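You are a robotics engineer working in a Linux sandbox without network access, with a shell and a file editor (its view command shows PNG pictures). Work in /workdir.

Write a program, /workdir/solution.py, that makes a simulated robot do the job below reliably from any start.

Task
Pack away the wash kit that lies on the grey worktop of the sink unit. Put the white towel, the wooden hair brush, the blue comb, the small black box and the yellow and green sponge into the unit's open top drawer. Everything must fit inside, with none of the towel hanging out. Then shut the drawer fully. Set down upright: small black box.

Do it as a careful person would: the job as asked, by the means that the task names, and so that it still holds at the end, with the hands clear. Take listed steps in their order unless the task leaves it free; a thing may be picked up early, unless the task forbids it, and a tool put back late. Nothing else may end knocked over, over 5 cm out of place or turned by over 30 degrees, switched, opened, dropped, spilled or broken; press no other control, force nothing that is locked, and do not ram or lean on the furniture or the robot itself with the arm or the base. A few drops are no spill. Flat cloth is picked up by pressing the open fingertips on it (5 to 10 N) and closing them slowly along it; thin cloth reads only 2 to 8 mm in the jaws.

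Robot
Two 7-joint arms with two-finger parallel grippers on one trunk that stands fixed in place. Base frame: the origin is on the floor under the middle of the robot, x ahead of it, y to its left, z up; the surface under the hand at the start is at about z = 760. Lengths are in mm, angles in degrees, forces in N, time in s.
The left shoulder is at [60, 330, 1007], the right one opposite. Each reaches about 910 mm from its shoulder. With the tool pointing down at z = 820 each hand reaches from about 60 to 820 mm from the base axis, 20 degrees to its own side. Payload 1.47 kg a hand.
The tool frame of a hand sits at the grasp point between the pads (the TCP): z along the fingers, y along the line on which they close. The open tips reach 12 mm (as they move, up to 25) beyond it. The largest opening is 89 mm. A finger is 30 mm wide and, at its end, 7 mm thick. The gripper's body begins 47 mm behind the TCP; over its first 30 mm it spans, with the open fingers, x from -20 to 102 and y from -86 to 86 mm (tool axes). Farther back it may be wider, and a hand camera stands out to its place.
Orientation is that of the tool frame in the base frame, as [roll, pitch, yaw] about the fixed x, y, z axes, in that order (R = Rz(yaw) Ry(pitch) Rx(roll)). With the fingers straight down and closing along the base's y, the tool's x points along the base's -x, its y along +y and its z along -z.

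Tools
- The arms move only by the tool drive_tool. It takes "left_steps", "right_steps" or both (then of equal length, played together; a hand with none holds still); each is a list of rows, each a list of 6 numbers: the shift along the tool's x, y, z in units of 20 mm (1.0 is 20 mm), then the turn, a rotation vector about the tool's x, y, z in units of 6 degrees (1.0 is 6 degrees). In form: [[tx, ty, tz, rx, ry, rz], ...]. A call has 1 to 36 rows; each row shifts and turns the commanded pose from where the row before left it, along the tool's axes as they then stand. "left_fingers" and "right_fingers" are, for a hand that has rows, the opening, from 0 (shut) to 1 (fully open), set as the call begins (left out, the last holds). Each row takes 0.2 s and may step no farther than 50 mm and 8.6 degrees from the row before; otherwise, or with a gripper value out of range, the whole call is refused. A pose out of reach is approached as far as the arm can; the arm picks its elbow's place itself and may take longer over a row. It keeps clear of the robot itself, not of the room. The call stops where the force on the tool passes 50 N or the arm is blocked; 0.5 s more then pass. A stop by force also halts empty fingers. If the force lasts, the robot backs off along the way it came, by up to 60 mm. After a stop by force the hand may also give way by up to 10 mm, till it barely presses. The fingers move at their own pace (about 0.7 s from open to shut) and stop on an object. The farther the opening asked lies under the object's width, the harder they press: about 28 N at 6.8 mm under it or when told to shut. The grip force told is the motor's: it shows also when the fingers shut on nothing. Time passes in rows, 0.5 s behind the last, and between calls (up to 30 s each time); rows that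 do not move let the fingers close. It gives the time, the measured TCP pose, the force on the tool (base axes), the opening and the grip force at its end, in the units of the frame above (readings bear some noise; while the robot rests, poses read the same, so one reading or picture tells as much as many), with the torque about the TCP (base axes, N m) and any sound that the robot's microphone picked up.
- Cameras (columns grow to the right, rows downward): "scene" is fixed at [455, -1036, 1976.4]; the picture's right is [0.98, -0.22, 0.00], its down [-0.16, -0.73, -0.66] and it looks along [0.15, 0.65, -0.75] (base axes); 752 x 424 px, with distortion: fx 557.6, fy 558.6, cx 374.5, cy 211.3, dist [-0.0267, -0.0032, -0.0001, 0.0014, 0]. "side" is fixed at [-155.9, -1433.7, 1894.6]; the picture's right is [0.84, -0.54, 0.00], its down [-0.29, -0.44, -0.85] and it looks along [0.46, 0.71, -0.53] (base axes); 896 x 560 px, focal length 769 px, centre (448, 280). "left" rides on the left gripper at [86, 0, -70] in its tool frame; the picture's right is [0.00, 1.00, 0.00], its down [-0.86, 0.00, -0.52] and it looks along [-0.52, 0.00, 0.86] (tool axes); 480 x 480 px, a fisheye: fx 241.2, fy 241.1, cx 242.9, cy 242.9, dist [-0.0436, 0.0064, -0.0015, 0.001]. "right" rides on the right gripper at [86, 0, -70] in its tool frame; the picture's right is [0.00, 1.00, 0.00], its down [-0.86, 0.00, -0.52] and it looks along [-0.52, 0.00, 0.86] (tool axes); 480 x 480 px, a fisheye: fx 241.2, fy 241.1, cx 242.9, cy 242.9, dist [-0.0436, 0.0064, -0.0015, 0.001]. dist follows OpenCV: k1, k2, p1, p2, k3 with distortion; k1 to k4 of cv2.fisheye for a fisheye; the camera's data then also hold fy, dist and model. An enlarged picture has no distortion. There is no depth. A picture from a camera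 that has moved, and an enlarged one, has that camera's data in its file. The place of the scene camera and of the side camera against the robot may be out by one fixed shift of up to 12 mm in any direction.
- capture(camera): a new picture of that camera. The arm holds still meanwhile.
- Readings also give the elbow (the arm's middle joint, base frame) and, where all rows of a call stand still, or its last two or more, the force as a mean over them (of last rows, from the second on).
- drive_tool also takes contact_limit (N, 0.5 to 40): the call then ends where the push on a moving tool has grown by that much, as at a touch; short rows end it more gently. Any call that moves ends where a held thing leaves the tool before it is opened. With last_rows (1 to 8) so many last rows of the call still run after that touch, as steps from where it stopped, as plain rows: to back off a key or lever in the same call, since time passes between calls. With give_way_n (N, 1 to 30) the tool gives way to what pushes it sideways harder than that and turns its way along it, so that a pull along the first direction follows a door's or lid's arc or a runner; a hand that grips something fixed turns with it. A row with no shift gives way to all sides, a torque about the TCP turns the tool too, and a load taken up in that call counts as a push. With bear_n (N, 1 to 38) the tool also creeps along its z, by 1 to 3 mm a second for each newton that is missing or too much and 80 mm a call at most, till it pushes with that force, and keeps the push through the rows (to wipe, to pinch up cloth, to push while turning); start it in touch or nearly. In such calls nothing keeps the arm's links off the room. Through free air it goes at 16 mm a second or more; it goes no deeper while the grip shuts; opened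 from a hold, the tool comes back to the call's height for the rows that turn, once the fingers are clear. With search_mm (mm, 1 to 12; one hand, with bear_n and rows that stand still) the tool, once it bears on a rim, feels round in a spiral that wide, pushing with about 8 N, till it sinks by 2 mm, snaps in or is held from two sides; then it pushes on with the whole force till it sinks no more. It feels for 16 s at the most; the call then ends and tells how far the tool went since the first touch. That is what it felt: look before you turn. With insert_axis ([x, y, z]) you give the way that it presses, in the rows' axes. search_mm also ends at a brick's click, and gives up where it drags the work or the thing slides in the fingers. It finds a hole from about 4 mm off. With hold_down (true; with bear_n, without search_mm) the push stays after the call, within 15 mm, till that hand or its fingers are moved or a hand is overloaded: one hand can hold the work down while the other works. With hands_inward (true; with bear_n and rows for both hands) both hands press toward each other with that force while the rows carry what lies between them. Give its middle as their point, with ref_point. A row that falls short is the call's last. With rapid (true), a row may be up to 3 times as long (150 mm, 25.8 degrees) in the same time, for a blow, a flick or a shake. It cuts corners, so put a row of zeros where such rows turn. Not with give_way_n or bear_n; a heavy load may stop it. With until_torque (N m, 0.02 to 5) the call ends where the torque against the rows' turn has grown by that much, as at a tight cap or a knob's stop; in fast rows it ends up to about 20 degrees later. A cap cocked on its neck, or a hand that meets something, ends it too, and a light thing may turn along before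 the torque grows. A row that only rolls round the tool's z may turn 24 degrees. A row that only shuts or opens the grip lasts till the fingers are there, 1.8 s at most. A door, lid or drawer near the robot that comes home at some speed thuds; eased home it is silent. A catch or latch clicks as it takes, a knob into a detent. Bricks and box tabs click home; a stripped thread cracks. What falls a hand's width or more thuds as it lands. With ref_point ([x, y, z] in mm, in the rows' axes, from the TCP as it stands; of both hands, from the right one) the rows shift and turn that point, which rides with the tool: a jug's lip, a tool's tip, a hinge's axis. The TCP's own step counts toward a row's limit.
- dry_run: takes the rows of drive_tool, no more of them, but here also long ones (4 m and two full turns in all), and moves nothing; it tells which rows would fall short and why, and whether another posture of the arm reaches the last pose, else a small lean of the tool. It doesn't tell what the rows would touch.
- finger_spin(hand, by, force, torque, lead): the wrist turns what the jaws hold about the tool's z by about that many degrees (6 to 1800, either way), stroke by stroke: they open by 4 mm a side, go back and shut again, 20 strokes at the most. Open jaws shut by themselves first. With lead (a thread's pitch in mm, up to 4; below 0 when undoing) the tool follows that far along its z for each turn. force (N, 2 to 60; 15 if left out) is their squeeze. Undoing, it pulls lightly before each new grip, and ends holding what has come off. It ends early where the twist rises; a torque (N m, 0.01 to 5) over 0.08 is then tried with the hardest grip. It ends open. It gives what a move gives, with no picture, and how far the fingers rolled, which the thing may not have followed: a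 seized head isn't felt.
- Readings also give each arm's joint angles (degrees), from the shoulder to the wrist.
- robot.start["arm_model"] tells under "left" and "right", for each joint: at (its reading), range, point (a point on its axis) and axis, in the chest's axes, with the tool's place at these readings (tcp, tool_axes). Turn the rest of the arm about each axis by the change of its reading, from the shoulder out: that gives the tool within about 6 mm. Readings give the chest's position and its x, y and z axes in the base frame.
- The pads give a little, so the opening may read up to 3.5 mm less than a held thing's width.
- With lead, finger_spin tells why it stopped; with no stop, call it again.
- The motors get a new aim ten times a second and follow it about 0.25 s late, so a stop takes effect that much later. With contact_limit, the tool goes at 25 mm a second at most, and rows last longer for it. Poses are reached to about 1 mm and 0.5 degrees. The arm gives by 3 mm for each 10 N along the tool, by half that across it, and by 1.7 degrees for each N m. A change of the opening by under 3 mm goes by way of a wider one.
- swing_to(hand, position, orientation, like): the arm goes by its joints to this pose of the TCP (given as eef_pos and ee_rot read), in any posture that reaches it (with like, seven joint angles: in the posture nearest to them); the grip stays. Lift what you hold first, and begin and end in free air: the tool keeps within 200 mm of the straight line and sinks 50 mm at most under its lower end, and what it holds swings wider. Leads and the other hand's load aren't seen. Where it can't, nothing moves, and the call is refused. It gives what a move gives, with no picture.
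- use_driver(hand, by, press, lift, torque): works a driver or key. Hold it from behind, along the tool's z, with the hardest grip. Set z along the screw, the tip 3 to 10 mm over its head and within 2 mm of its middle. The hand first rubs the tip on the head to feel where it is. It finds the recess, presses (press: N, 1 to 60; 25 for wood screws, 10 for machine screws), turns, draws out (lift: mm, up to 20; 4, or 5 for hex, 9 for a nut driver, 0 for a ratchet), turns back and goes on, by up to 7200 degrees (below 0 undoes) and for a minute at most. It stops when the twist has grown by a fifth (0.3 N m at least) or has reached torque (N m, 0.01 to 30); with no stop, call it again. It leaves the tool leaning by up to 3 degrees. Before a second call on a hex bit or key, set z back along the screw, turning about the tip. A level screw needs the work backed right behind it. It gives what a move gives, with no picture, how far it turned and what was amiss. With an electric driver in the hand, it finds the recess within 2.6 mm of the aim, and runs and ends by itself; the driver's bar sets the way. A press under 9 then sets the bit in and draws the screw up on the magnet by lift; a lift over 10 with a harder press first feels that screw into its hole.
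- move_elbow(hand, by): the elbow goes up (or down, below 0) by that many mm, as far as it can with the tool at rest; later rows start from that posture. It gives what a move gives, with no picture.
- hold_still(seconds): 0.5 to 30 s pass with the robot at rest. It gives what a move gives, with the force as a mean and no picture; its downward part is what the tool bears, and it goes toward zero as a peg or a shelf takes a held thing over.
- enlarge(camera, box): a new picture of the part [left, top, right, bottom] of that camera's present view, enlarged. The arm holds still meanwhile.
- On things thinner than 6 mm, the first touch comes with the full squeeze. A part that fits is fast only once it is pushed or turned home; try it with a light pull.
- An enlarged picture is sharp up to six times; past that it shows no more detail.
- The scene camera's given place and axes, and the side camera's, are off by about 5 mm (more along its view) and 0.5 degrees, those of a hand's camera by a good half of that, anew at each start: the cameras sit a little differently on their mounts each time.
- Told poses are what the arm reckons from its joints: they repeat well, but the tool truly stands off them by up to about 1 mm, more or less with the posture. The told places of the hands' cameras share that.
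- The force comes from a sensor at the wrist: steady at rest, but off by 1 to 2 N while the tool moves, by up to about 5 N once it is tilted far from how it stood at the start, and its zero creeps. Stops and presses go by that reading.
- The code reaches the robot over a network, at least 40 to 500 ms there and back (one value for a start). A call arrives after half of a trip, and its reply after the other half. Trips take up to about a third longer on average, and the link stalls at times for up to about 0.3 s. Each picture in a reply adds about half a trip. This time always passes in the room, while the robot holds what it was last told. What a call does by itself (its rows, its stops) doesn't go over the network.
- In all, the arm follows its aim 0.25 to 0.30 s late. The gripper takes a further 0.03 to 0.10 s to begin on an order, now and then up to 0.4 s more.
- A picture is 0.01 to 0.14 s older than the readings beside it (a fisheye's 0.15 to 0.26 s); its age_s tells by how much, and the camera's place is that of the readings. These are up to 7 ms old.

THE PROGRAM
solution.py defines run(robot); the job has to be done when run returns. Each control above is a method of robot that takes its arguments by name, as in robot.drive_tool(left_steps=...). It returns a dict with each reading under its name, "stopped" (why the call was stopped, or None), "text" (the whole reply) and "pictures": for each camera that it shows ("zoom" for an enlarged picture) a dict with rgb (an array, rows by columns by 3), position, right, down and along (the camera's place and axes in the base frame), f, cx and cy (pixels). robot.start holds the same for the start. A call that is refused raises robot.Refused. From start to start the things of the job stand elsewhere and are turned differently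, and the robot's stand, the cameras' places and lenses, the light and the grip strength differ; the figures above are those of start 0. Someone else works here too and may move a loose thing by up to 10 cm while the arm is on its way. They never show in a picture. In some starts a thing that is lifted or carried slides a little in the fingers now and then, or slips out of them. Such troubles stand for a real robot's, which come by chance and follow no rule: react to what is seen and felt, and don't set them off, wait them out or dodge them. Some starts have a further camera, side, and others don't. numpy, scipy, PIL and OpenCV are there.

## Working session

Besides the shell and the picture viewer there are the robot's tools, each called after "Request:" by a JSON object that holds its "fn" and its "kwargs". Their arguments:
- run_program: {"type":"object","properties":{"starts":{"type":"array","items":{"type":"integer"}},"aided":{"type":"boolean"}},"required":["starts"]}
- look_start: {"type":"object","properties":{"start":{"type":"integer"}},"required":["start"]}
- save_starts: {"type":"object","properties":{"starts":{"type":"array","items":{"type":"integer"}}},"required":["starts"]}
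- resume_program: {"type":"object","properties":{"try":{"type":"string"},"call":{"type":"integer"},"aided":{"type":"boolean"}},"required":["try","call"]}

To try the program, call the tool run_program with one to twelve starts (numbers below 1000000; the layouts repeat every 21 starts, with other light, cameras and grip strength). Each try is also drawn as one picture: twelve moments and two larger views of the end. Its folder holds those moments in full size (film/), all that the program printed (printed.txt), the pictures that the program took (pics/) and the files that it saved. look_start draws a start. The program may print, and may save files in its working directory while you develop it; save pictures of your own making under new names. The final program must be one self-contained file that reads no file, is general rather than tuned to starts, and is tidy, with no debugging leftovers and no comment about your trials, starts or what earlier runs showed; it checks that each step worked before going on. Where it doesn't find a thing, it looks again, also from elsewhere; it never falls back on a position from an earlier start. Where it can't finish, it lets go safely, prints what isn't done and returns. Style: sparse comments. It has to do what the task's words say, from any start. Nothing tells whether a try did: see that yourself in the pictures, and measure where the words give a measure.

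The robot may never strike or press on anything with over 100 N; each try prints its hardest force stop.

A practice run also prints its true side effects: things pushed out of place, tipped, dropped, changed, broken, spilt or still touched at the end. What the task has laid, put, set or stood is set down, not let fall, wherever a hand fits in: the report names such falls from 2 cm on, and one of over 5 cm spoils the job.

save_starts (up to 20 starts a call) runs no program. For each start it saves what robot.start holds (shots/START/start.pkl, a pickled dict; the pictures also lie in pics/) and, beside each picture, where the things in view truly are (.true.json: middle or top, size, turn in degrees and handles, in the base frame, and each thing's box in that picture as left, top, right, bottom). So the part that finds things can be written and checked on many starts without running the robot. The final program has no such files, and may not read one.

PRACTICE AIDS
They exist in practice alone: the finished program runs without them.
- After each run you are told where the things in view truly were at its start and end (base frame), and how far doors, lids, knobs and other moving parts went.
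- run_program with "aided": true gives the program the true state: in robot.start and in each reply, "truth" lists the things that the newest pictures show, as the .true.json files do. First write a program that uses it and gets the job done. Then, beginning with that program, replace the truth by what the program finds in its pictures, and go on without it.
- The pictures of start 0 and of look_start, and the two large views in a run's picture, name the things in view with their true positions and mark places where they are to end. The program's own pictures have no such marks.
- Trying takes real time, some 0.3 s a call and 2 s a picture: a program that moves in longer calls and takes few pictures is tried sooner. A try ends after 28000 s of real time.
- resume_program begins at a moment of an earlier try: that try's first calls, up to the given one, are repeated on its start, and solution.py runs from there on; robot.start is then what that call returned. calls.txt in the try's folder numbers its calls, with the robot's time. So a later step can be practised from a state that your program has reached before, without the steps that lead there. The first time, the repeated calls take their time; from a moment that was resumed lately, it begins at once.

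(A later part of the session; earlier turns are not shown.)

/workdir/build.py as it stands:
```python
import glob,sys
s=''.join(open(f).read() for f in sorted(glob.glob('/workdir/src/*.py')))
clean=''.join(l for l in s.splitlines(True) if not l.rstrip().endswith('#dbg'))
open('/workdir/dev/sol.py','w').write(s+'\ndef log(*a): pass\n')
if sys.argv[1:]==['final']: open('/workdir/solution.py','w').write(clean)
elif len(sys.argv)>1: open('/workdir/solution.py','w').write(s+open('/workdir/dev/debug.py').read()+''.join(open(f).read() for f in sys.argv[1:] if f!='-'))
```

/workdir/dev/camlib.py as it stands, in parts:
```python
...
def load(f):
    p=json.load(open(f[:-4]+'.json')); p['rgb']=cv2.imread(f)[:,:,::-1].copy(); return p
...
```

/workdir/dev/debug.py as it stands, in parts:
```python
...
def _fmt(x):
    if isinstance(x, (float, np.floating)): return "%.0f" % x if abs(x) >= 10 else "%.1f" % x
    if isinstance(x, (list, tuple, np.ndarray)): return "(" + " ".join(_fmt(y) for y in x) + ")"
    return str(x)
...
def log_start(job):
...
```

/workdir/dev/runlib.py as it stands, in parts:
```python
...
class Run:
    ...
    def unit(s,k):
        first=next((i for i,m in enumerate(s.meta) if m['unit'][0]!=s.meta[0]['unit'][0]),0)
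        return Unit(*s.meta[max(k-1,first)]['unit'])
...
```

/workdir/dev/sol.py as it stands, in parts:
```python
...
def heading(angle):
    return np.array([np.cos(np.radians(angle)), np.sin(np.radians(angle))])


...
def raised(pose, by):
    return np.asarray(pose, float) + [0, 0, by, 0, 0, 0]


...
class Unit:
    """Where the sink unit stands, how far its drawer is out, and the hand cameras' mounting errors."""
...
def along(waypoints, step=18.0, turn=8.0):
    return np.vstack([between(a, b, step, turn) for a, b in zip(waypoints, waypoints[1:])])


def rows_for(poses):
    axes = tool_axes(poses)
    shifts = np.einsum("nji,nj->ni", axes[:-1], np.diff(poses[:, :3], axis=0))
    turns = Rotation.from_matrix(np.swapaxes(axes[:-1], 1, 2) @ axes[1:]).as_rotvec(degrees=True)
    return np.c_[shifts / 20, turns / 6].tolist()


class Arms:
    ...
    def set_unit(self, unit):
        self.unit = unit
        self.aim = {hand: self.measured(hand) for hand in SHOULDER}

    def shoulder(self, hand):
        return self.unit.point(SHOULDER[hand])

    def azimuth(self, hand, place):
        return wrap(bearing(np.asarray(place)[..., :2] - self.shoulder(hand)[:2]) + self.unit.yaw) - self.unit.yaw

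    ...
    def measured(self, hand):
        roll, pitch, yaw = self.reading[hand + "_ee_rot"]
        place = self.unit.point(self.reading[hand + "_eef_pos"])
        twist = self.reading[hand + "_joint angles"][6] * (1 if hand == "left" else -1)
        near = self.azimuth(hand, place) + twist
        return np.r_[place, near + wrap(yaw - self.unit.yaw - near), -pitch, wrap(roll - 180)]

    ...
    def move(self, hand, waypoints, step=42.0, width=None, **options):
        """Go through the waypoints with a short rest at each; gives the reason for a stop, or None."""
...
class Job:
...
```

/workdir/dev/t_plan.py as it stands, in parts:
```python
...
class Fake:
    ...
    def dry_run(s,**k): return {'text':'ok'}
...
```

Request:
{"fn": "run_program", "kwargs": {"starts": [4,12,17], "aided": true}}

```text
start 4: the program ran to its end; ended at 162 s after 90 calls; force stops 0; side effects: wooden hair brush was let fall 3 cm into its place; picture: runs/013_start4/film.png
truly, at the start (base frame, mm): white neck towel middle [898.0, 196.0, 913.0], its own corners [[708.0, 151.0, 920.0], [826.0, 22.0, 913.0], [1072.0, 246.0, 920.0], [954.0, 374.0, 913.0]], 100% lying open; top wash unit drawer inside top [581.0, 43.0, 760.0], turned -45.0 degrees; wooden hair brush middle [807.0, 402.0, 928.0], turned -72.0 degrees; comb middle [615.0, 144.0, 912.0], turned -35.0 degrees; sponge middle [569.0, 366.0, 926.0]; small black box middle [644.0, 496.0, 930.0], turned -162.0 degrees; top wash unit drawer middle [535.0, -2.0, 780.0], slid to 350.0 (shut 0.0, open 475.0)
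truly, at the end (base frame, mm): white neck towel middle [632.0, 84.0, 780.0], its own corners [[512.0, 80.0, 775.0], [641.0, 29.0, 772.0], [670.0, 110.0, 762.0], [582.0, 57.0, 762.0]], 31% lying open; top wash unit drawer inside top [581.0, 43.0, 760.0], turned -45.0 degrees; wooden hair brush middle [538.0, -39.0, 778.0], turned -38.0 degrees; comb middle [615.0, 144.0, 912.0], turned -35.0 degrees; sponge middle [569.0, 366.0, 926.0]; small black box middle [644.0, 496.0, 930.0], turned -162.0 degrees; top wash unit drawer middle [535.0, -2.0, 780.0], slid to 349.9 (shut 0.0, open 475.0)
truly, parts that move: top wash unit drawer slides from 0 (shut) to 475 (open) mm: 350 at the start, 349.9 to 350 on the way, 349.9 at the end; second wash unit drawer slides from 0 (shut) to 475 (open) mm: 0 at the start, 0 to 0 on the way, 0 at the end; third wash unit drawer slides from 0 (shut) to 475 (open) mm: 0 at the start, 0 to 0 on the way, 0 at the end
Stopped: the arm fell short
Not done: the hair brush is not packed; the comb is not packed; the black box is not packed; the sponge is not packed; the drawer is not shut

start 12: the program crashed; ended at 517 s after 329 calls; force stops 0; side effects: wide comb tipped; picture: runs/013_start12/film.png
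truly, at the start (base frame, mm): white neck towel middle [874.0, -497.0, 913.0], its own corners [[707.0, -394.0, 920.0], [699.0, -569.0, 913.0], [1031.0, -585.0, 920.0], [1039.0, -411.0, 913.0]], 100% lying open; top wash unit drawer inside top [541.0, -380.0, 760.0], turned -90.0 degrees; wooden hair brush middle [644.0, -456.0, 928.0], turned 85.0 degrees; comb middle [719.0, -235.0, 912.0], turned -15.0 degrees; sponge middle [669.0, -125.0, 926.0]; small black box middle [883.0, -330.0, 930.0], turned 169.0 degrees; top wash unit drawer middle [476.0, -380.0, 780.0], slid to 350.0 (shut 0.0, open 475.0)
truly, at the end (base frame, mm): white neck towel middle [566.0, -401.0, 776.0], its own corners [[473.0, -356.0, 762.0], [472.0, -452.0, 762.0], [600.0, -479.0, 766.0], [570.0, -330.0, 762.0]], 37% lying open; top wash unit drawer inside top [542.0, -380.0, 760.0], turned -90.0 degrees; wooden hair brush middle [385.0, -429.0, 778.0], turned 87.0 degrees; comb middle [702.0, -362.0, 912.0], turned -1.0 degrees; sponge middle [475.0, -364.0, 793.0]; small black box middle [447.0, -289.0, 779.0], turned -90.0 degrees; top wash unit drawer middle [478.0, -380.0, 780.0], slid to 348.7 (shut 0.0, open 475.0); measuring jug middle [967.0, -120.0, 982.0], turned 180.0 degrees; second wash unit drawer middle [826.0, -380.0, 636.0], slid to 0.0 (shut 0.0, open 475.0)
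truly, parts that move: top wash unit drawer slides from 0 (shut) to 475 (open) mm: 350 at the start, 348.7 to 350 on the way, 348.7 at the end; second wash unit drawer slides from 0 (shut) to 475 (open) mm: 0 at the start, 0 to 0 on the way, 0 at the end; third wash unit drawer slides from 0 (shut) to 475 (open) mm: 0 at the start, 0 to 0 on the way, 0 at the end
Traceback (most recent call last):
  File "solution.py", line 1573, in run
    job.work()
    ~~~~~~~~^^
  File "solution.py", line 1560, in work
    if name not in self.packed and (self.pack_towel() if name == "towel" else self.pack(name)):
                                                                              ~~~~~~~~~^^^^^^
  File "solution.py", line 1508, in pack
    move = self.plan.move_for(seen, not fetched)
  File "solution.py", line 1145, in move_for
    if len(spots[base]) and self.carry(move, thing, spots[base], base, limit, flip):
                            ~~~~~~~~~~^^^^^^^^^^^^^^^^^^^^^^^^^^^^^^^^^^^^^^^^^^^^^
  File "solution.py", line 1104, in carry
    steps = np.vstack([path[0], along(path[:-1])])
                                ~~~~~^^^^^^^^^^^
  File "solution.py", line 740, in along
    return np.vstack([between(a, b, step, turn) for a, b in zip(waypoints, waypoints[1:])])
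           ~~~~~~~~~^^^^^^^^^^^^^^^^^^^^^^^^^^^^^^^^^^^^^^^^^^^^^^^^^^^^^^^^^^^^^^^^^^^^^^^
ValueError: need at least one array to concatenate

start 17: the program crashed; ended at 261 s after 143 calls; force stops 0; side effects: none; picture: runs/013_start17/film.png
truly, at the start (base frame, mm): white neck towel middle [898.0, 196.0, 913.0], its own corners [[708.0, 151.0, 920.0], [826.0, 22.0, 913.0], [1072.0, 246.0, 920.0], [954.0, 374.0, 913.0]], 100% lying open; top wash unit drawer inside top [581.0, 43.0, 760.0], turned -45.0 degrees; wooden hair brush middle [732.0, 262.0, 928.0], turned 53.0 degrees; comb middle [591.0, 294.0, 912.0], turned -138.0 degrees; sponge middle [549.0, 441.0, 926.0]; small black box middle [783.0, 440.0, 930.0], turned 78.0 degrees; top wash unit drawer middle [535.0, -2.0, 780.0], slid to 350.0 (shut 0.0, open 475.0)
truly, at the end (base frame, mm): white neck towel middle [647.0, 61.0, 779.0], its own corners [[541.0, 116.0, 776.0], [631.0, 24.0, 772.0], [714.0, 71.0, 762.0], [619.0, 61.0, 762.0]], 31% lying open; top wash unit drawer inside top [581.0, 43.0, 760.0], turned -45.0 degrees; wooden hair brush middle [506.0, -103.0, 778.0], turned -43.0 degrees; comb middle [554.0, -40.0, 761.0], turned 134.0 degrees; sponge middle [644.0, 135.0, 926.0]; small black box middle [401.0, 5.0, 779.0], turned 45.0 degrees; top wash unit drawer middle [535.0, -2.0, 780.0], slid to 350.0 (shut 0.0, open 475.0); second wash unit drawer middle [782.0, 245.0, 636.0], slid to 0.0 (shut 0.0, open 475.0)
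truly, parts that move: top wash unit drawer slides from 0 (shut) to 475 (open) mm: 350 at the start, 350 to 350 on the way, 350 at the end; second wash unit drawer slides from 0 (shut) to 475 (open) mm: 0 at the start, 0 to 0 on the way, 0 at the end; third wash unit drawer slides from 0 (shut) to 475 (open) mm: 0 at the start, 0 to 0 on the way, 0 at the end; tap lever turns from 0 (shut) to 40 (open) degrees: -0 at the start, -0 to -0 on the way, -0 at the end; tap spout turns from 0 (shut) to 60 (open) degrees: 0 at the start, 0 to 0 on the way, 0 at the end
Traceback (most recent call last):
  File "solution.py", line 1573, in run
    job.work()
    ~~~~~~~~^^
  File "solution.py", line 1560, in work
    if name not in self.packed and (self.pack_towel() if name == "towel" else self.pack(name)):
                                                                              ~~~~~~~~~^^^^^^
  File "solution.py", line 1499, in pack
    move = self.plan.move_for(thing, not fetched)
  File "solution.py", line 1145, in move_for
    if len(spots[base]) and self.carry(move, thing, spots[base], base, limit, flip):
                            ~~~~~~~~~~^^^^^^^^^^^^^^^^^^^^^^^^^^^^^^^^^^^^^^^^^^^^^
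  File "solution.py", line 1104, in carry
    steps = np.vstack([path[0], along(path[:-1])])
                                ~~~~~^^^^^^^^^^^
  File "solution.py", line 740, in along
    return np.vstack([between(a, b, step, turn) for a, b in zip(waypoints, waypoints[1:])])
           ~~~~~~~~~^^^^^^^^^^^^^^^^^^^^^^^^^^^^^^^^^^^^^^^^^^^^^^^^^^^^^^^^^^^^^^^^^^^^^^^
ValueError: need at least one array to concatenate
```

```bash
cd /workdir/dev; ./L 13.4 210 | tail -n +14; echo; ./L 13.12 210 | tail -n +12
```

```text
 69.0 towel left 0.0
 72.1 heap 21 ((-185 -76) (22 83)) False
 82.2 lower 0.0 (-0.6 -0.1 0.4) 56 
 87.5 tucked (-33 13 790 0.3 50 -0.5) (-0.7 0.6 -0.7) None
 93.8 heap 16 ((-65 -91) (52 89)) False
 98.0 seen#9 brush(357 55 239) e1.9 d(-0 2 -4) | comb(56 48 100) e2.3 d(-4 1 -0)
100.6 move brush (352 52 945 -101 40 0.0) 87 (174 24 945 -40 40 0.0) 4
109.6 grip brush (1.4 0.4 3.2 -0.3 0.2 0.4) 50 22 (0.3 1.1 2.7)
114.3 carried (174 25 977 -40 40 0.1) 50 22 (-0.6 1.1 -0.8) None
114.3 held brush (-2.4 16 1.0) tilt 0
118.6 lower 2.6 (-0.2 0.6 0.6) 50 stopped in row 9 (left hand): the force on the tool changed by as much
121.7 seen#12 box(328 276 62) e1.1 d(-0 1 -1)
124.8 seen#13 brush(170 30 313) e2.6 d(-3 3 -3) | comb(62 47 -82) e4.1 d(3 0 -2) | box(327 276 63) e1.4 d(-1 0 -0) | sponge(183 237 42) e3.5 d(-1 1 -1)
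128.7 seen#14 brush(170 29 314) e2.2 d(-2 2 -2) | comb(55 46 102) e2.9 d(-4 -1 2) | box(329 277 64) e1.1 d(1 2 0)
131.6 move brush (162 37 942 -46 5.0 0.0) 75 (-191 -85 792 -90 5.0 0.0) 5
140.8 grip brush (-0.4 0.3 -0.5 -0.0 0.0 -0.1) 50 23 (-0.0 0.6 0.4)
146.2 carried (-144 -65 972 -86 5.1 -0.2) 50 23 (-0.1 -0.4 -0.1) None
146.2 held brush (3.0 1.3 0.3) tilt 0
155.6 lower 89 (-0.5 0.1 -0.3) 50 
159.7 lower 70 (-0.6 -0.1 -0.3) 50 

 49.0 pinched (281 -101 942 -11 31 -0.2) 69 (-0.7 -0.2 7.5)
 63.0 towel carried (-72 0.4 811 -0.2 34 0.3) 69 (-1.1 -0.1 3.6) None
 70.9 towel left 0.0
 74.0 heap 24 ((-211 -94) (-4.1 56)) False
 82.9 lower 0.0 (-0.2 0.1 0.2) 56 
 88.2 tucked (-70 -23 789 -0.1 35 0.1) (-0.5 0.1 0.4) None
 93.1 heap 22 ((-124 -103) (53 50)) False
101.4 lower 0.0 (-0.3 -0.0 0.3) 56 
104.4 tucked (-69 -8.5 789 -0.2 35 0.2) (-0.4 0.1 0.5) None
109.2 heap 21 ((-121 -100) (53 50)) False
117.6 lower 0.0 (-0.2 0.1 0.3) 56 
120.7 tucked (-68 -21 789 -0.0 35 0.2) (-0.5 -0.0 0.3) None
125.5 heap 22 ((-124 -103) (53 50)) False
129.6 seen#11 brush(71 -33 87) e2.1 d(0 -3 1) | comb(143 146 165) e2.6 d(1 -0 -0) | box(307 50 80) e3.7 d(1 -2 1)
136.7 move brush (70 -43 941 -93 0.0 0.0) 75 (-190 -14 791 -90 0.0 0.0) 5
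142.0 approach stopped (3.1 -0.0 23 0.1 -0.0 0.6) (-0.6 -0.0 0.8)
144.1 seen#12 brush(122 -76 98) e2.1 d(1 -0 1) | comb(144 146 163) e3.8 d(2 -1 -3) | box(305 51 78) e1.2 d(-1 -0 -1)
147.7 seen#13 brush(121 -77 100) e1.9 d(0 -1 3) | box(306 52 78) e1.5 d(1 0 -1)
151.0 move brush (122 -85 943 -80 10 0.0) 75 (-190 -12 793 -90 10 0.0) 5
160.0 grip brush (-0.4 0.8 0.3 -0.1 0.0 -0.2) 50 28 (-0.1 0.1 0.5)
166.0 carried (-191 -11 912 -90 9.9 -0.2) 50 28 (-0.2 -0.0 -0.4) None
166.0 held brush (-0.7 1.7 0.2) tilt 0
173.7 lower -0.3 (-0.0 0.4 0.9) 50 stopped in row 8 (right hand): the force on the tool changed by as muc
176.8 seen#16 brush(-191 -6.9 89) e2.3 d(-1 -4 2)
181.0 seen#17 comb(140 146 165) e1.7 d(-1 -1 -0) | box(306 52 83) e3.3 d(-0 -0 3)
183.5 move comb (143 145 936 -15 5.0 0.0) 66 (128 20 936 0.0 5.0 0.0) 4
191.7 lower -1.4 (-0.3 -0.4 1.4) 66 stopped in row 6 (right hand): the force on the tool changed by as muc
194.7 grip comb (0.6 0.8 1.3 -0.0 0.0 -0.1) 40 28 (0.4 0.1 2.7)
198.3 carried (128 20 965 0.3 5.1 0.0) 40 28 (-0.2 0.1 0.3) None
198.3 held comb (0.7 -0.2 0.9) tilt 1
199.7 lower 22 (0.1 0.4 0.2) 0.0 stopped in row 4 (right hand): the held thing left the tool; the comma
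203.6 lower 4.0 (-0.0 0.5 1.0) 0.0 stopped in row 10 (right hand): the force on the tool changed by as mu
206.9 seen#20 brush(-198 -5.9 100) e4.1 d(-8 -3 13) | comb(128 44 178) e2.4 d(-1 -0 -1) | box(304 50 80) e1.8 d(-2 -1 1) | sponge(93 252 20) e3.8 d(2 -4 -1)
209.0 seen#21 comb(128 44 178) e1.6 d(-1 -1 -1) | box(306 51 83) e3.2 d(-0 -1 3) | sponge(93 251 19) e3.9 d(2 -5 -1)
209.0 move comb (128 44 934 -1.8 0.0 0.0) 66 (125 20 934 0.0 0.0 0.0) 4
218.5 lower -1.6 (-0.2 0.2 0.7) 66 stopped in row 6 (right hand): the force on the tool changed by as muc
220.9 grip comb (0.4 -0.2 0.0 -0.1 -0.0 0.1) 40 28 (-0.0 0.1 0.1)
223.8 carried (125 20 964 0.3 -0.1 -0.3) 40 28 (-0.0 0.3 0.0) None
223.8 held comb (-0.5 0.2 -0.4) tilt 0
228.0 lower 0.2 (0.3 0.4 0.2) 40 stopped in row 9 (right hand): the force on the tool changed by as muc
231.1 seen#24 comb(124 19 -0.3) e1.6 d(-0 -1 -0) | box(306 50 80) e3.3 d(-0 -1 1)
233.0 seen#25 brush(-186 -4.7 452) e3.5 d(5 -2 5) | comb(124 19 180) e1.6 d(-1 -1 -0) | box(305 51 80) e3.2 d(-0 -1 1)
233.0 move comb (124 19 934 -0.1 0.0 0.0) 66 (-112 -52 784 -90 0.0 0.0) 5
242.3 lower -1.6 (-0.2 0.5 1.3) 66 stopped in row 7 (right hand): the force on the tool changed by as muc
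245.3 grip comb (-0.2 0.2 0.6 -0.1 0.3 0.3) 40 28 (0.0 -0.1 0.1)
250.2 carried (-43 -27 965 -73 0.1 0.3) 0.0 22 (0.3 -0.3 1.0) stopped in row 14 (right hand): the held thing left the tool; the commanded pose is now the measured one
254.5 seen#27 brush(-188 -6.6 91) e3.4 d(3 -3 4) | comb(-69 -42 -74) e3.7 d(-2 3 0) | box(305 52 79) e3.0 d(-0 0 0)
258.4 seen#28 brush(-193 -4.4 451) e3.3 d(-2 -1 3) | comb(-67 -39 106) e2.3 d(-0 6 0)
261.3 move comb (-81 6.1 801 -74 5.0 0.0) 55 (-122 -99 786 90 5.0 0.0) 6
269.8 lower -6.0 (0.2 0.1 1.0) 55 
272.1 seen#29 brush(-192 -4.7 451) e3.5 d(-1 -2 4) | comb(-68 -39 -74) e2.1 d(-1 7 0)
276.7 move comb (-75 -15 801 -74 25 0.0) 55 (-112 -66 788 90 25 0.0) 4
285.0 lower -6.0 (-0.3 -0.4 2.3) 55 
287.3 seen#30 brush(-194 -5.9 91) e4.3 d(-4 -3 4) | comb(-67 -39 -73) e1.9 d(-0 6 0)
291.1 move comb (-75 -13 795 -73 30 0.0) 66 (-102 -25 789 -90 30 0.0) 4
299.2 lower -1.7 (0.0 -0.5 2.9) 66 stopped in row 6 (right hand): the force on the tool changed by as muc
302.0 grip comb (-0.7 0.2 -0.6 0.1 0.0 0.1) 40 27 (0.6 -0.6 2.7)
305.5 carried (-102 -26 840 -90 30 0.0) 40 27 (0.0 -0.3 0.5) None
305.5 held comb (11 -0.0 -2.4) tilt 168
310.4 lower 2.4 (0.2 -0.4 2.2) 40 stopped in row 7 (right hand): the force on the tool changed by as muc
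313.4 seen#33 brush(-195 -6.3 92) e4.5 d(-4 -3 5) | comb(-100 -56 89) e1.6 d(0 5 -0) | box(-99 4.8 -2.3) e4.1 d(-405 -47 9)
316.1 seen#34 brush(-188 -6.8 92) e2.7 d(2 -4 5) | comb(-100 -54 89) e1.7 d(0 6 -0) | box(-99 1.9 -2.7) e4.3 d(-405 -50 8)
316.1 seen#35 box(-99 7.1 179)! e3.5 d(-405 -45 10)
319.1 move box (-99 7.1 790 -91 0.0 0.0) 66 (75 20 940 -0.0 0.0 0.0) 5
328.4 grip box (-0.1 0.0 1.3 -0.1 -0.4 0.1) 40 26 (0.6 -0.5 2.9)
335.4 carried (75 19 969 0.1 -0.1 0.4) 40 26 (0.2 0.1 0.2) None
335.4 held box (231 -32 24) tilt 0
339.9 lower -5.5 (-0.0 0.1 0.6) 40 stopped in row 10 (right hand): the force on the tool changed by as mu
343.0 seen#38 comb(143 19 -0.2) e1.5 d(-1 -1 -0) | box(91 18 179)! e4.6 d(-215 -33 9) | sponge(93 251 200) e4.0 d(2 -5 -0)
343.0 seen#39 box(91 19 1.1) e3.9 d(-215 -32 12)
346.0 seen#40 brush(-193 -5.2 93) e3.2 d(-2 -2 6) | comb(143 19 -0.2) e1.4 d(-1 -0 -0) | sponge(93 252 21) e3.8 d(2 -4 1)
346.0 seen#41 box(91 19 0.1)! e3.8 d(-215 -33 11)
349.7 move box (77 19 940 0.1 50 0.0) 60 (75 80 944 -90 -40 0.0) 4
356.4 not confirmed
359.0 seen#43 comb(144 19 180) e1.4 d(-0 -0 -0) | box(305 51 80) e1.2 d(-0 -1 1) | sponge(91 253 20) e2.1 d(-1 -3 -1)
359.0 seen#44 box(304 50 80) e1.0 d(-2 -2 1)
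363.4 seen#45 box(305 51 79) e0.9 d(-0 -1 0)
363.4 seen#46 box(305 51 79) e0.5 d(-1 -1 -0)
365.9 move box (297 52 945 -11 35 0.0) 60 (-190 93 795 90 35 0.0) 5
374.8 grip box (-1.0 0.1 1.0 0.2 0.1 0.0) 34 28 (0.0 -0.5 0.9)
382.3 carried (-193 92 913 90 35 0.2) 34 28 (0.3 0.3 -0.5) None
382.3 held box (0.6 0.3 1.9) tilt 0
386.7 lower 36 (0.2 0.3 -0.3) 0.0 stopped in row 19 (right hand): the held thing left the tool; the comm
388.0 lower 33 (0.1 0.5 0.8) 0.0 stopped in row 3 (right hand): the force on the tool changed by as muc
391.3 seen#49 box(-189 100 -0.1) e0.9 d(1 -0 -0)
391.3 seen#50 brush(-189 -9.3 271) e3.4 d(1 -6 -177) | box(-188 99 -0.4) e0.5 d(1 -1 -1)
396.6 seen#51 brush(-189 -7.6 265) e2.9 d(1 -4 178) | box(-188 99 -0.2) e0.9 d(1 -1 -0)
396.6 seen#52 box(-188 99 -0.4) e0.4 d(1 -1 -1)
400.5 move box (-188 96 794 90 15 0.0) 60 (-130 87 794 90 15 0.0) 4
409.6 grip box (0.2 -1.6 -0.1 0.1 0.2 0.0) 34 28 (0.3 0.1 0.2)
413.3 carried (-131 86 845 90 15 0.1) 34 28 (-0.1 0.1 -0.3) None
413.3 held box (2.3 0.3 1.3) tilt 0
418.1 lower 0.2 (0.2 0.2 0.2) 34 stopped in row 7 (right hand): the force on the tool changed by as muc
421.2 seen#55 box(-130 91 0.1) e1.0 d(1 -1 -0)
421.2 seen#56 box(-129 90 0.1) e0.5 d(1 -1 -0)
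426.0 seen#57 comb(143 13 179) e2.0 d(-0 -6 -1) | sponge(92 254 20) e1.5 d(0 -2 -0)
428.4 move sponge (92 254 936 20 0.0 0.0) 86 (75 120 936 0.0 0.0 0.0) 4
437.1 grip sponge (0.4 -0.1 2.0 -0.1 0.4 0.0) 40 11 (0.1 0.2 3.9)
440.7 carried (75 119 966 -0.0 0.1 -0.1) 40 9.3 (0.2 -0.2 0.3) None
440.7 held sponge (-0.7 -0.2 5.0) tilt None
444.7 lower 2.3 (-0.2 -0.3 2.7) 40 stopped in row 8 (right hand): the force on the tool changed by as muc
447.7 seen#60 comb(143 18 0.1) e1.4 d(-1 -1 -0) | sponge(75 118 180) e1.3 d(0 -0 -0)
450.6 seen#61 comb(143 18 180) e1.5 d(-1 -2 -0) | sponge(75 118 180) e1.4 d(0 -0 -0)
450.6 move sponge (75 118 936 -0.1 0.0 0.0) 86 (-102 14 786 -90 0.0 0.0) 5
461.4 grip sponge (-0.5 -0.1 1.9 -0.3 0.3 -0.1) 40 10 (0.5 0.2 3.9)
467.5 carried (-103 15 903 -90 -0.2 -0.1) 40 9.6 (-0.1 -0.1 0.3) None
467.5 held sponge (1.0 -0.3 5.2) tilt None
474.6 lower 8.1 (-0.2 -0.2 4.9) 40 stopped in row 6 (right hand): the force on the tool changed by as muc
478.3 seen#64 brush(-185 -8.3 92) e3.2 d(5 -5 5) | box(-130 93 1.7) e3.7 d(0 1 2) | sponge(-102 16 88) e2.3 d(-0 -1 -1)
482.7 heap 20 ((-136 -103) (53 50)) False
482.7 seen#65 brush(-186 -5.2 89) e3.4 d(4 -2 2) | box(-131 91 180) e2.2 d(-1 -1 -0) | sponge(-104 18 88) e2.0 d(-1 1 -1)
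487.8 seen#66 comb(143 18 179) e2.7 d(-0 -2 -1)
491.0 seen#67 comb(143 19 180) e1.7 d(-0 -0 -1)
493.0 move comb (146 19 936 -0.4 5.0 0.0) 66 (128 20 936 -0.0 5.0 0.0) 4
501.3 lower -1.5 (-0.2 -0.1 1.1) 66 stopped in row 6 (right hand): the force on the tool changed by as muc
504.2 grip comb (0.9 0.7 0.5 0.5 0.3 -0.1) 40 28 (0.2 -0.1 0.4)
507.1 carried (128 20 965 -0.4 4.9 0.1) 40 28 (-0.0 0.1 0.2) None
507.1 held comb (-1.2 0.5 0.6) tilt 179
511.2 lower 0.5 (-0.0 0.1 1.5) 40 stopped in row 9 (right hand): the force on the tool changed by as muc
514.3 seen#70 comb(123 19 179) e1.7 d(-2 -0 0)
516.4 seen#71 brush(-189 -5.5 93) e3.5 d(1 -2 6) | comb(123 19 179) e1.7 d(-2 -1 0)
```

```bash
cd /workdir/dev && ./L 13.17 210 | tail -n +14
```

```text
 69.9 towel left 0.0
 73.0 heap 21 ((-172 -91) (17 80)) False
 83.2 lower 0.0 (-0.1 -0.0 -0.1) 56 
 88.1 tucked (-33 6.8 789 0.3 50 -0.1) (-0.6 0.4 -0.4) None
 94.5 heap 16 ((-67 -97) (50 86)) False
 98.8 seen#9 brush(269 54 6.6) e2.2 d(-1 -1 -2) | box(388 138 123) e1.2 d(1 -2 -0) | sponge(223 302 3.3) e2.6 d(1 -2 0)
101.7 move brush (256 53 945 6.6 20 0.0) 75 (-190 -82 795 -90 20 0.0) 5
110.8 grip brush (0.7 2.3 0.5 0.1 -0.1 0.0) 50 28 (-0.4 0.4 -0.1)
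118.2 carried (-189 -82 914 -90 20 -0.1) 50 28 (-0.3 -0.0 -1.2) None
118.2 held brush (0.4 2.1 0.7) tilt 0
126.2 lower 0.2 (0.2 0.1 -0.4) 50 stopped in row 9 (left hand): the force on the tool changed by as much
129.3 seen#12 brush(-190 -97 270) e2.9 d(1 -0 -2)
134.1 seen#13 comb(148 169 177) e1.4 d(1 -1 0) | sponge(222 302 2.1) e1.3 d(1 -3 -1)
137.1 move comb (148 169 934 -2.7 0.0 0.0) 66 (-112 -42 784 -90 0.0 0.0) 5
145.6 lower -1.8 (-0.2 0.1 0.5) 66 stopped in row 6 (left hand): the force on the tool changed by as much
148.8 grip comb (1.0 -0.5 -0.3 -0.1 -0.1 -0.2) 40 27 (-0.2 -0.2 -0.2)
155.4 carried (-113 -40 902 -90 0.2 0.2) 40 28 (-0.1 -0.1 0.1) None
155.4 held comb (-0.7 0.4 -0.8) tilt 0
163.3 lower -0.3 (0.0 -0.1 0.1) 40 stopped in row 9 (left hand): the force on the tool changed by as much
166.4 seen#16 brush(-185 -97 265) e3.6 d(6 -0 -7) | comb(-113 -41 89) e1.4 d(0 -0 0)
173.0 seen#17 box(386 138 123) e2.7 d(-1 -1 -1)
173.0 seen#18 box(386 138 123) e1.8 d(-1 -1 -0)
175.7 move box (385 141 944 -57 15 0.0) 56 (-190 103 794 -90 15 0.0) 5
184.3 grip box (1.0 0.1 0.5 0.2 0.2 -0.1) 30 28 (0.1 -0.1 -0.1)
192.5 carried (-190 104 912 -90 15 0.1) 30 28 (-0.1 -0.1 -0.2) None
192.5 held box (-3.0 0.4 31) tilt 1
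197.5 lower 30 (0.2 -0.2 -0.3) 30 stopped in row 21 (left hand): the force on the tool changed by as muc
198.7 lower 30 (0.1 0.6 0.7) 30 stopped in row 3 (left hand): the force on the tool changed by as much
201.9 seen#21 brush(-191 -93 270) e2.4 d(-0 3 -2) | box(-191 93 90) e1.8 d(-0 -0 -0)
201.9 seen#22 box(-191 94 91) e1.4 d(-0 0 1)
206.0 seen#23 brush(-191 -96 -91) e3.6 d(-1 1 -3) | comb(-112 -41 90) e3.6 d(2 -0 0) | box(-190 93 92) e2.4 d(0 -1 1)
206.0 seen#24 box(-191 93 92) e1.7 d(-0 -0 2)
209.6 move box (-191 93 791 -88 0.0 0.0) 56 (-190 100 791 -90 0.0 0.0) 4
219.0 grip box (-0.8 0.6 -0.9 -0.2 0.1 -0.1) 30 28 (-0.1 -0.4 -0.1)
222.4 carried (-190 101 842 -90 0.1 -0.1) 30 28 (0.2 -0.2 -0.1) None
222.4 held box (1.3 0.1 -0.6) tilt 0
227.4 lower -1.0 (0.0 -0.4 0.2) 30 stopped in row 8 (left hand): the force on the tool changed by as much
230.7 seen#27 brush(-192 -96 269) e3.7 d(-2 0 -3) | comb(-112 -40 269) e3.7 d(2 0 0) | box(-191 99 90) e2.1 d(-1 -1 -0)
230.7 seen#28 box(-191 99 92) e1.7 d(-1 -0 2)
236.4 seen#29 sponge(223 304 2.7) e1.1 d(1 -1 -0)
238.9 move sponge (223 304 936 2.7 0.0 0.0) 86 (75 20 936 -60 0.0 0.0) 4
247.7 grip sponge (0.8 -0.8 1.8 -0.0 -0.0 -0.2) 40 11 (-0.6 -0.5 4.8)
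253.0 carried (75 20 964 -60 -0.2 -0.2) 40 9.2 (-0.1 -0.4 -0.1) None
253.0 held sponge (-1.0 0.7 4.3) tilt None
257.0 lower 2.8 (-0.2 0.4 2.1) 40 stopped in row 8 (left hand): the force on the tool changed by as much
260.4 seen#32 brush(-190 -94 269) e3.8 d(0 2 -3) | comb(-117 -42 92) e3.9 d(-3 -1 2) | sponge(74 19 120) e1.5 d(0 -2 0)
```

```bash
cd /workdir && tail -22 runs/013_start4/calls.txt | cut -c1-330; grep -E " reach " runs/013_start4/log.txt | tail -4
```

```text
69 126.9 s dry_run
70 128.7 s drive_tool
71 128.9 s capture
72 130.5 s dry_run
73 131.6 s drive_tool
74 132.6 s drive_tool
75 137.1 s drive_tool
76 138.8 s drive_tool
77 138.9 s capture
78 140.8 s drive_tool
79 142.3 s drive_tool
80 146.2 s drive_tool
81 146.3 s capture
82 149.2 s drive_tool
83 150.1 s drive_tool
84 153.4 s drive_tool
85 155.6 s drive_tool
86 156.7 s drive_tool
87 158.1 s drive_tool
88 159.7 s drive_tool
89 160.9 s drive_tool
90 161.8 s drive_tool
 98.0 reach left (359 87 1032 -101 40 0.0) 1
121.7 reach left (156 149 1166 -50 31 0.0) 1
124.8 reach left (159 42 1042 -47 5.0 0.0) 1
128.7 reach left (159 40 1042 -46 5.0 0.0) 1
```

View /workdir/runs/013_start4/film.png

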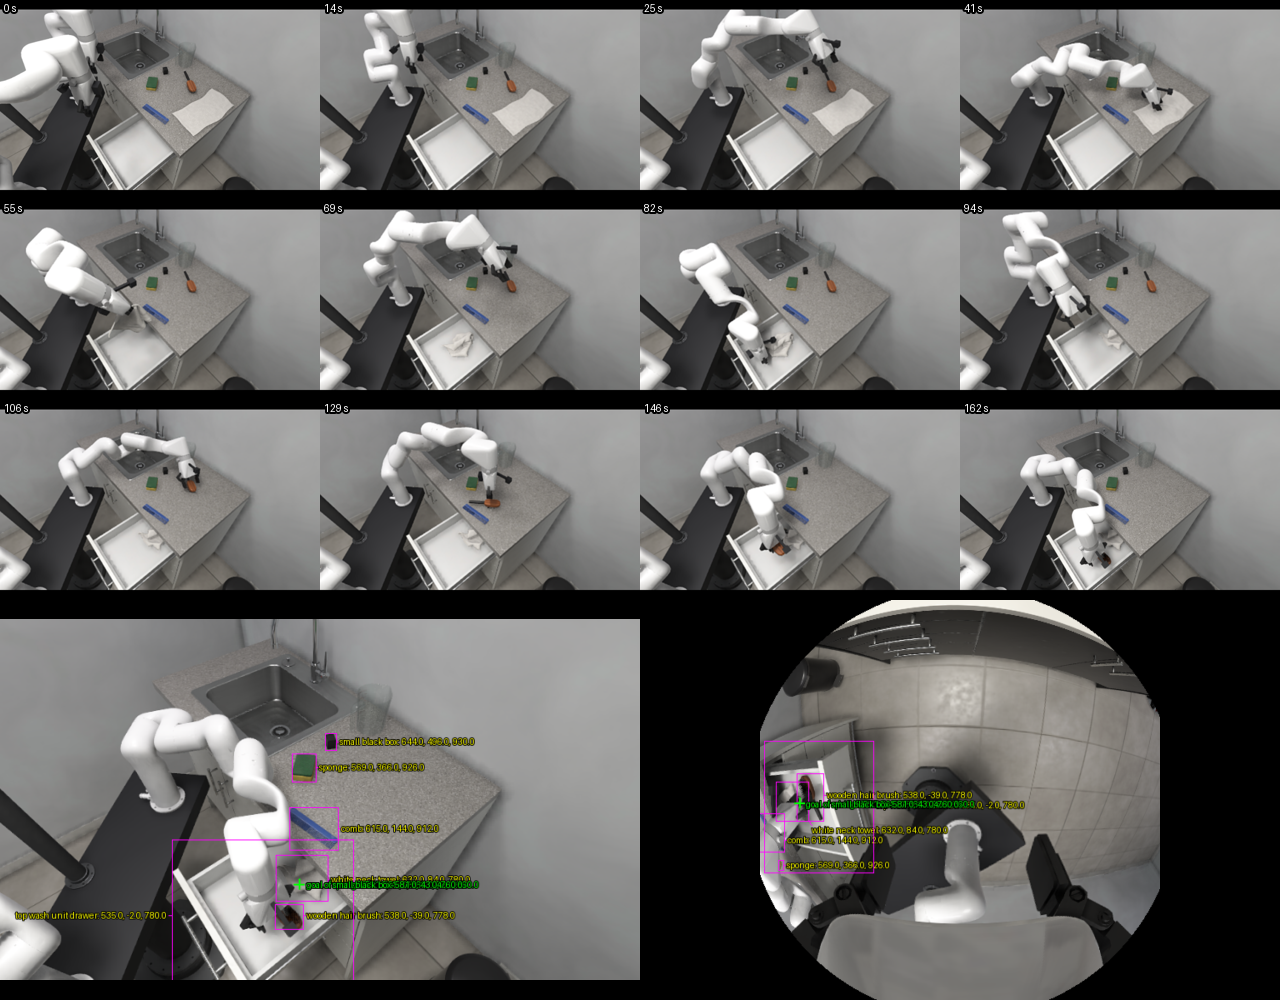

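```bash
cd /workdir && cat dev/x_trace.py; python3 - <<'E'
import pickle
P=pickle.load(open('/workdir/runs/013_start4/pics.pkl','rb')); print(P[-1]['unit'])
E
cat > dev/x_short.py <<'E'

def run(robot):
    job = Job(robot); log_start(job); A = job.arms
    A.set_unit(Unit(UX, UY, UYAW, 350))
    h = "left"
    print(A.measured(h).round(), A.reading[h + "_joint angles"], A.reading[h + "_elbow"])
    for name, j in enumerate(robot.start["arm_model"][h]["joints"] if "arm_model" in robot.start else []): print(j)
    wps = [np.array(w, float) for w in ([-14, -24, 972, -68, 5, 0], [-191, -85, 972, -90, 5, 0], [-191, -85, 910, -90, 5, 0], [-191, -85, 792, -90, 5, 0])]
    for step, turn in ((400, 30), (40, 7)):
        poses = np.vstack([A.aim[h], along([A.aim[h], *wps], step, turn)])
        print(robot.dry_run(left_steps=rows_for(poses))["text"])
    for w in wps[:3]:
        print(A.move(h, [w], step=25), A.measured(h).round(), A.reading[h + "_joint angles"], A.reading[h + "_elbow"], A.reading["text"][:400])
E
```

```text
def run(robot):
    job = Job(robot); log_start(job); arms = job.arms
    arms.set_unit(Unit(576, -382, -0.2, 350))
    def show():
        r = robot.capture(camera="right")
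        t = [t for t in r["truth"] if t["name"] == "comb"]
        p = arms.measured("right")
        print(_fmt(arms.reading["clock"]), _fmt(p), arms.width("right"), arms.reading["right_gripper_force"], t and (_fmt((arms.unit.point(t[0]["centre"]) - p[:3]) @ tool_axes(p)), t[0]["tilt"], t[0]["yaw"]))
    show()
    start = arms.aim["right"].copy(); start[2] = 964
    for pose in [start, *between(start, np.array([-182, -52, 964, -90, 0, 0.0]), 55, 90), np.array([-182, -52, 900, -90, 0, 0.0])]:
        stopped = arms.move("right", [pose], step=25)
        show()
        if stopped:
            print(stopped); break
(np.float64(605.4129891107826), np.float64(68.89618066889122), np.float64(44.86690628495721), np.float64(350.93796976049083), {'left': array([ 2.56773226,  0.79101048, -1.68364956, -0.07826263,  0.03840195,
       -0.29051236]), 'right': array([ 1.99979882,  1.09674159, -3.24978612,  0.22948036, -0.0239297 ,
        0.02007469])})
```

```bash
cd /workdir && sed -i 's/Unit(UX, UY, UYAW, 350)/Unit(605.41, 68.9, 44.867, 350.9)/; /for name, j in enumerate/d' dev/x_short.py && python3 build.py dev/x_short.py && python3 - <<'E'
import pickle,pprint
s=pickle.load(open('/workdir/shots/4/start.pkl','rb')); pprint.pprint(s['arm_model'],width=200,compact=True); print([k for k in s])
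E
```

```text
{'left': {'at': [68.49, -42.5, -25.42, 114.6, -17.44, 104.41, -135.28],
          'axis': [[0.0, 0.0, -1.0], [0.9303, 0.3667, 0.0], [0.2477, -0.6286, -0.7373], [0.7242, 0.6256, -0.29], [-0.6883, 0.6818, -0.2479], [0.7037, 0.7105, 0.0003], [0.0005, -0.0009, 1.0]],
          'point': [[60.0, 330.0, 0.0], [60.0, 330.0, 0.0], [-12.6, 514.2, 216.0], [21.2, 489.9, 248.1], [260.2, 285.8, 404.6], [260.2, 285.8, 404.6], [314.2, 232.4, 307.5]],
          'range': [[-175.0, 175.0], [-116.0, 118.0], [-175.0, 175.0], [-3.0, 181.0], [-175.0, 175.0], [-95.0, 178.0], [-175.0, 175.0]],
          'slides': [False, False, False, False, False, False, False],
          'tcp': [314.1, 232.5, 157.7],
          'tool_axes': [[-1.0, 0.0, 0.0005], [0.0, 1.0, 0.0009], [-0.0005, 0.0009, -1.0]]},
 'right': {'at': [37.02, -0.52, 6.13, 82.1, 0.02, 98.47, -136.84],
           'axis': [[0.0, 0.0, 1.0], [-0.6021, 0.7984, 0.0], [-0.0072, -0.0054, 1.0], [-0.6839, 0.7296, -0.001], [0.7216, 0.6767, 0.1462], [-0.6839, 0.7295, -0.0006], [-0.0004, -0.0012, -1.0]],
           'point': [[60.0, -330.0, 0.0], [60.0, -330.0, 0.0], [57.9, -331.6, 293.0], [96.2, -295.7, 293.5], [335.0, -71.6, 420.2], [335.0, -71.6, 420.2], [390.4, -19.8, 323.1]],
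           'range': [[-175.0, 175.0], [-116.0, 118.0], [-175.0, 175.0], [-3.0, 181.0], [-175.0, 175.0], [-95.0, 178.0], [-175.0, 175.0]],
           'slides': [False, False, False, False, False, False, False],
           'tcp': [390.4, -19.9, 173.3],
           'tool_axes': [[-1.0, 0.0001, 0.0004], [0.0001, 1.0, -0.0012], [-0.0004, -0.0012, -1.0]]}}
['stopped', 'text', 'clock', 'left_eef_pos', 'left_ee_rot', 'left_contact_force', 'left_ft_torque', 'left_gripper_width', 'left_gripper_force', 'left_joint angles', 'left_elbow', 'right_eef_pos', 'right_ee_rot', 'right_contact_force', 'right_ft_torque', 'right_gripper_width', 'right_gripper_force', 'right_joint angles', 'right_elbow', 'chest position', 'chest axes', 'pictures', 'arm_model']
```

Request:
{"fn": "resume_program", "kwargs": {"try": "013_start4", "call": 79, "aided": true}}

```text
start 4: the program ran to its end; ended at 148 s after 5 calls; force stops 0; side effects: wood brush is still touched; picture: runs/014_start4/film.png
truly, at the start (base frame, mm): white neck towel middle [898.0, 196.0, 913.0], its own corners [[708.0, 151.0, 920.0], [826.0, 22.0, 913.0], [1072.0, 246.0, 920.0], [954.0, 374.0, 913.0]], 100% lying open; top wash unit drawer inside top [581.0, 43.0, 760.0], turned -45.0 degrees; wooden hair brush middle [807.0, 402.0, 928.0], turned -72.0 degrees; comb middle [615.0, 144.0, 912.0], turned -35.0 degrees; sponge middle [569.0, 366.0, 926.0]; small black box middle [644.0, 496.0, 930.0], turned -162.0 degrees; top wash unit drawer middle [535.0, -2.0, 780.0], slid to 350.0 (shut 0.0, open 475.0)
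truly, at the end (base frame, mm): white neck towel middle [632.0, 84.0, 780.0], its own corners [[512.0, 80.0, 775.0], [641.0, 29.0, 772.0], [670.0, 110.0, 762.0], [582.0, 57.0, 762.0]], 31% lying open; top wash unit drawer inside top [581.0, 43.0, 760.0], turned -45.0 degrees; wooden hair brush middle [531.0, -56.0, 956.0], turned -36.0 degrees; comb middle [615.0, 144.0, 912.0], turned -35.0 degrees; sponge middle [569.0, 366.0, 926.0]; small black box middle [644.0, 496.0, 930.0], turned -162.0 degrees; top wash unit drawer middle [535.0, -2.0, 780.0], slid to 350.0 (shut 0.0, open 475.0)
truly, parts that move: top wash unit drawer slides from 0 (shut) to 475 (open) mm: 350 at the start, 350 to 350 on the way, 350 at the end; second wash unit drawer slides from 0 (shut) to 475 (open) mm: 0 at the start, 0 to 0 on the way, 0 at the end; third wash unit drawer slides from 0 (shut) to 475 (open) mm: 0 at the start, 0 to 0 on the way, 0 at the end
[162.  37. 972. -46.   5.  -0.] [157.0, -42.7, -125.5, 72.5, -36.3, 76.6, 28.3] [280.1, 377.0, 1201.0]
left hand would fall short: row 2, 3, 4 (row 2: joint 1 at its end (1 is at the shoulder); short by 60.0 mm and 8.0 degrees; another posture of the arm reaches the last pose)
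left hand would fall short: row 9, 10 (row 9: joint 1 at its end (1 is at the shoulder); short by 23.0 mm and 3.0 degrees; another posture of the arm reaches the last pose)
None [-13. -24. 972. -68.   5.   0.] [167.0, -40.2, -120.0, 80.2, -36.8, 74.7, 24.9] [273.9, 333.1, 1214.0] clock: 145.0
left_eef_pos: [613.2, 42.3, 972.0]
left_ee_rot: [180.0, -4.9, -22.9]
left_contact_force: [-0.9, -0.6, -1.0]
left_ft_torque: [0.09, -0.14, 0.0]
left_gripper_width: 49.9
left_gripper_force: 22.7
left_joint angles: [167.0, -40.2, -120.0, 80.2, -36.8, 74.7, 24.9]
left_elbow: [273.9, 333.1, 1214.0]
right_eef_pos: [309.4, -560.4, 1177.4]
right_ee_rot: [-180.0, -0.2, -42.6]
right_contact_for
None [-134.  -67.  972.  -83.    5.    0.] [175.6, -62.2, -92.9, 71.9, -65.0, 91.7, 30.2] [324.0, 298.0, 1141.1] clock: 147.0
left_eef_pos: [557.6, -72.8, 971.9]
left_ee_rot: [180.0, -4.9, -37.8]
left_contact_force: [-0.7, 0.1, -1.0]
left_ft_torque: [0.0, -0.12, -0.01]
left_gripper_width: 49.9
left_gripper_force: 23.0
left_joint angles: [175.6, -62.2, -92.9, 71.9, -65.0, 91.7, 30.2]
left_elbow: [324.0, 298.0, 1141.1]
left hand out of reach, approached as far as the arm can: row 6 (row 6: joint 1 at its end (
None [-136.  -67.  969.  -83.    5.   -0.] [175.6, -62.3, -93.0, 72.2, -65.1, 91.4, 29.9] [324.0, 298.0, 1141.1] clock: 147.8
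left_eef_pos: [556.3, -74.5, 969.3]
left_ee_rot: [179.9, -4.9, -38.3]
left_contact_force: [-0.4, -0.2, -0.5]
left_ft_torque: [0.03, -0.06, -0.01]
left_gripper_width: 49.9
left_gripper_force: 23.0
left_joint angles: [175.6, -62.3, -93.0, 72.2, -65.1, 91.4, 29.9]
left_elbow: [324.0, 298.0, 1141.1]
left hand out of reach, approached as far as the arm can: row 1 (row 1: joint 1 at its end
```

```bash
cd /workdir && cat > dev/x_short.py <<'E'

def run(robot):
    job = Job(robot); log_start(job); A = job.arms
    A.set_unit(Unit(605.41, 68.9, 44.867, 350.9))
    h = "left"
    def show(tag): print(tag, A.reading["clock"], _fmt(A.measured(h)), _fmt(A.reading[h + "_joint angles"]), _fmt(A.reading[h + "_elbow"]))
    sh = A.shoulder(h)
    az = A.azimuth(h, A.aim[h])
    A.move(h, [raised(A.aim[h], 100), np.r_[sh[:2] + 430 * heading(az), 1150, az, 0, 0]]); show("rest")
    j = A.reading[h + "_joint angles"]
    like = [-(az + A.unit.yaw), 10, 0, 90, 0, 85, 0]
    try:
        A.reading = robot.swing_to(hand=h, position=A.reading[h + "_eef_pos"], orientation=A.reading[h + "_ee_rot"], like=like)
        print(A.reading["text"][-200:])
    except robot.Refused as e: print("refused", e)
    show("swung")
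    for w in ([-191, -85, 960, -90, 5, 0], [156, 149, 1166, -50, 31, 0], [359, 87, 1032, -101, 40, 0], [-100, 150, 1150, -90, 31, 0], [-191, -85, 960, -90, 5, 0], [100, 250, 1050, 0, 0, 0], [-191, -85, 960, -90, 5, 0]):
        A.move(h, [np.array(w, float)]); show("w")
E
python3 build.py dev/x_short.py
```

```text
(no output)
```

Request:
{"fn": "resume_program", "kwargs": {"try": "013_start4", "call": 79, "aided": true}}

```text
start 4: the program ran to its end; ended at 167 s after 9 calls; force stops 0; side effects: wood brush is still touched; picture: runs/015_start4/film.png
truly, at the start (base frame, mm): white neck towel middle [898.0, 196.0, 913.0], its own corners [[708.0, 151.0, 920.0], [826.0, 22.0, 913.0], [1072.0, 246.0, 920.0], [954.0, 374.0, 913.0]], 100% lying open; top wash unit drawer inside top [581.0, 43.0, 760.0], turned -45.0 degrees; wooden hair brush middle [807.0, 402.0, 928.0], turned -72.0 degrees; comb middle [615.0, 144.0, 912.0], turned -35.0 degrees; sponge middle [569.0, 366.0, 926.0]; small black box middle [644.0, 496.0, 930.0], turned -162.0 degrees; top wash unit drawer middle [535.0, -2.0, 780.0], slid to 350.0 (shut 0.0, open 475.0)
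truly, at the end (base frame, mm): white neck towel middle [632.0, 84.0, 780.0], its own corners [[512.0, 80.0, 775.0], [641.0, 29.0, 772.0], [670.0, 110.0, 762.0], [582.0, 57.0, 762.0]], 31% lying open; top wash unit drawer inside top [581.0, 43.0, 760.0], turned -45.0 degrees; wooden hair brush middle [510.0, -104.0, 944.0], turned -44.0 degrees; comb middle [615.0, 144.0, 912.0], turned -35.0 degrees; sponge middle [569.0, 366.0, 926.0]; small black box middle [644.0, 496.0, 930.0], turned -162.0 degrees; top wash unit drawer middle [535.0, -2.0, 780.0], slid to 350.0 (shut 0.0, open 475.0)
truly, parts that move: top wash unit drawer slides from 0 (shut) to 475 (open) mm: 350 at the start, 350 to 350 on the way, 350 at the end; second wash unit drawer slides from 0 (shut) to 475 (open) mm: 0 at the start, 0 to 0 on the way, 0 at the end
rest 145.1 (40 214 1150 -56 -0.0 0.1) (122 16 -122 94 13 94 -11) (70 262 1297)
refused it found no way there; nothing moved
swung 145.1 (40 214 1150 -56 -0.0 0.1) (122 16 -122 94 13 94 -11) (70 262 1297)
w 148.8 (-190 -86 959 -90 5.1 -0.1) (76 45 -53 70 37 76 -19) (155 117 1192)
w 152.2 (157 149 1166 -50 31 0.0) (110 20 -118 104 27 56 -18) (76 240 1290)
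w 154.6 (360 87 1031 -101 40 0.1) (141 -59 -119 49 -15 69 -60) (296 459 1135)
w 157.8 (-100 149 1150 -89 31 -0.3) (61 -35 -25 127 -12 55 -3.8) (18 453 1275)
w 160.4 (-190 -87 959 -90 5.1 -0.2) (61 37 -26 71 17 70 -9.4) (183 155 1213)
w 163.9 (99 250 1050 0.3 0.1 0.2) (56 -12 -49 112 -9.6 77 55) (77 375 1301)
w 167.4 (-190 -86 959 -90 4.8 -0.3) (60 37 -25 71 16 71 -9.4) (184 155 1213)
```

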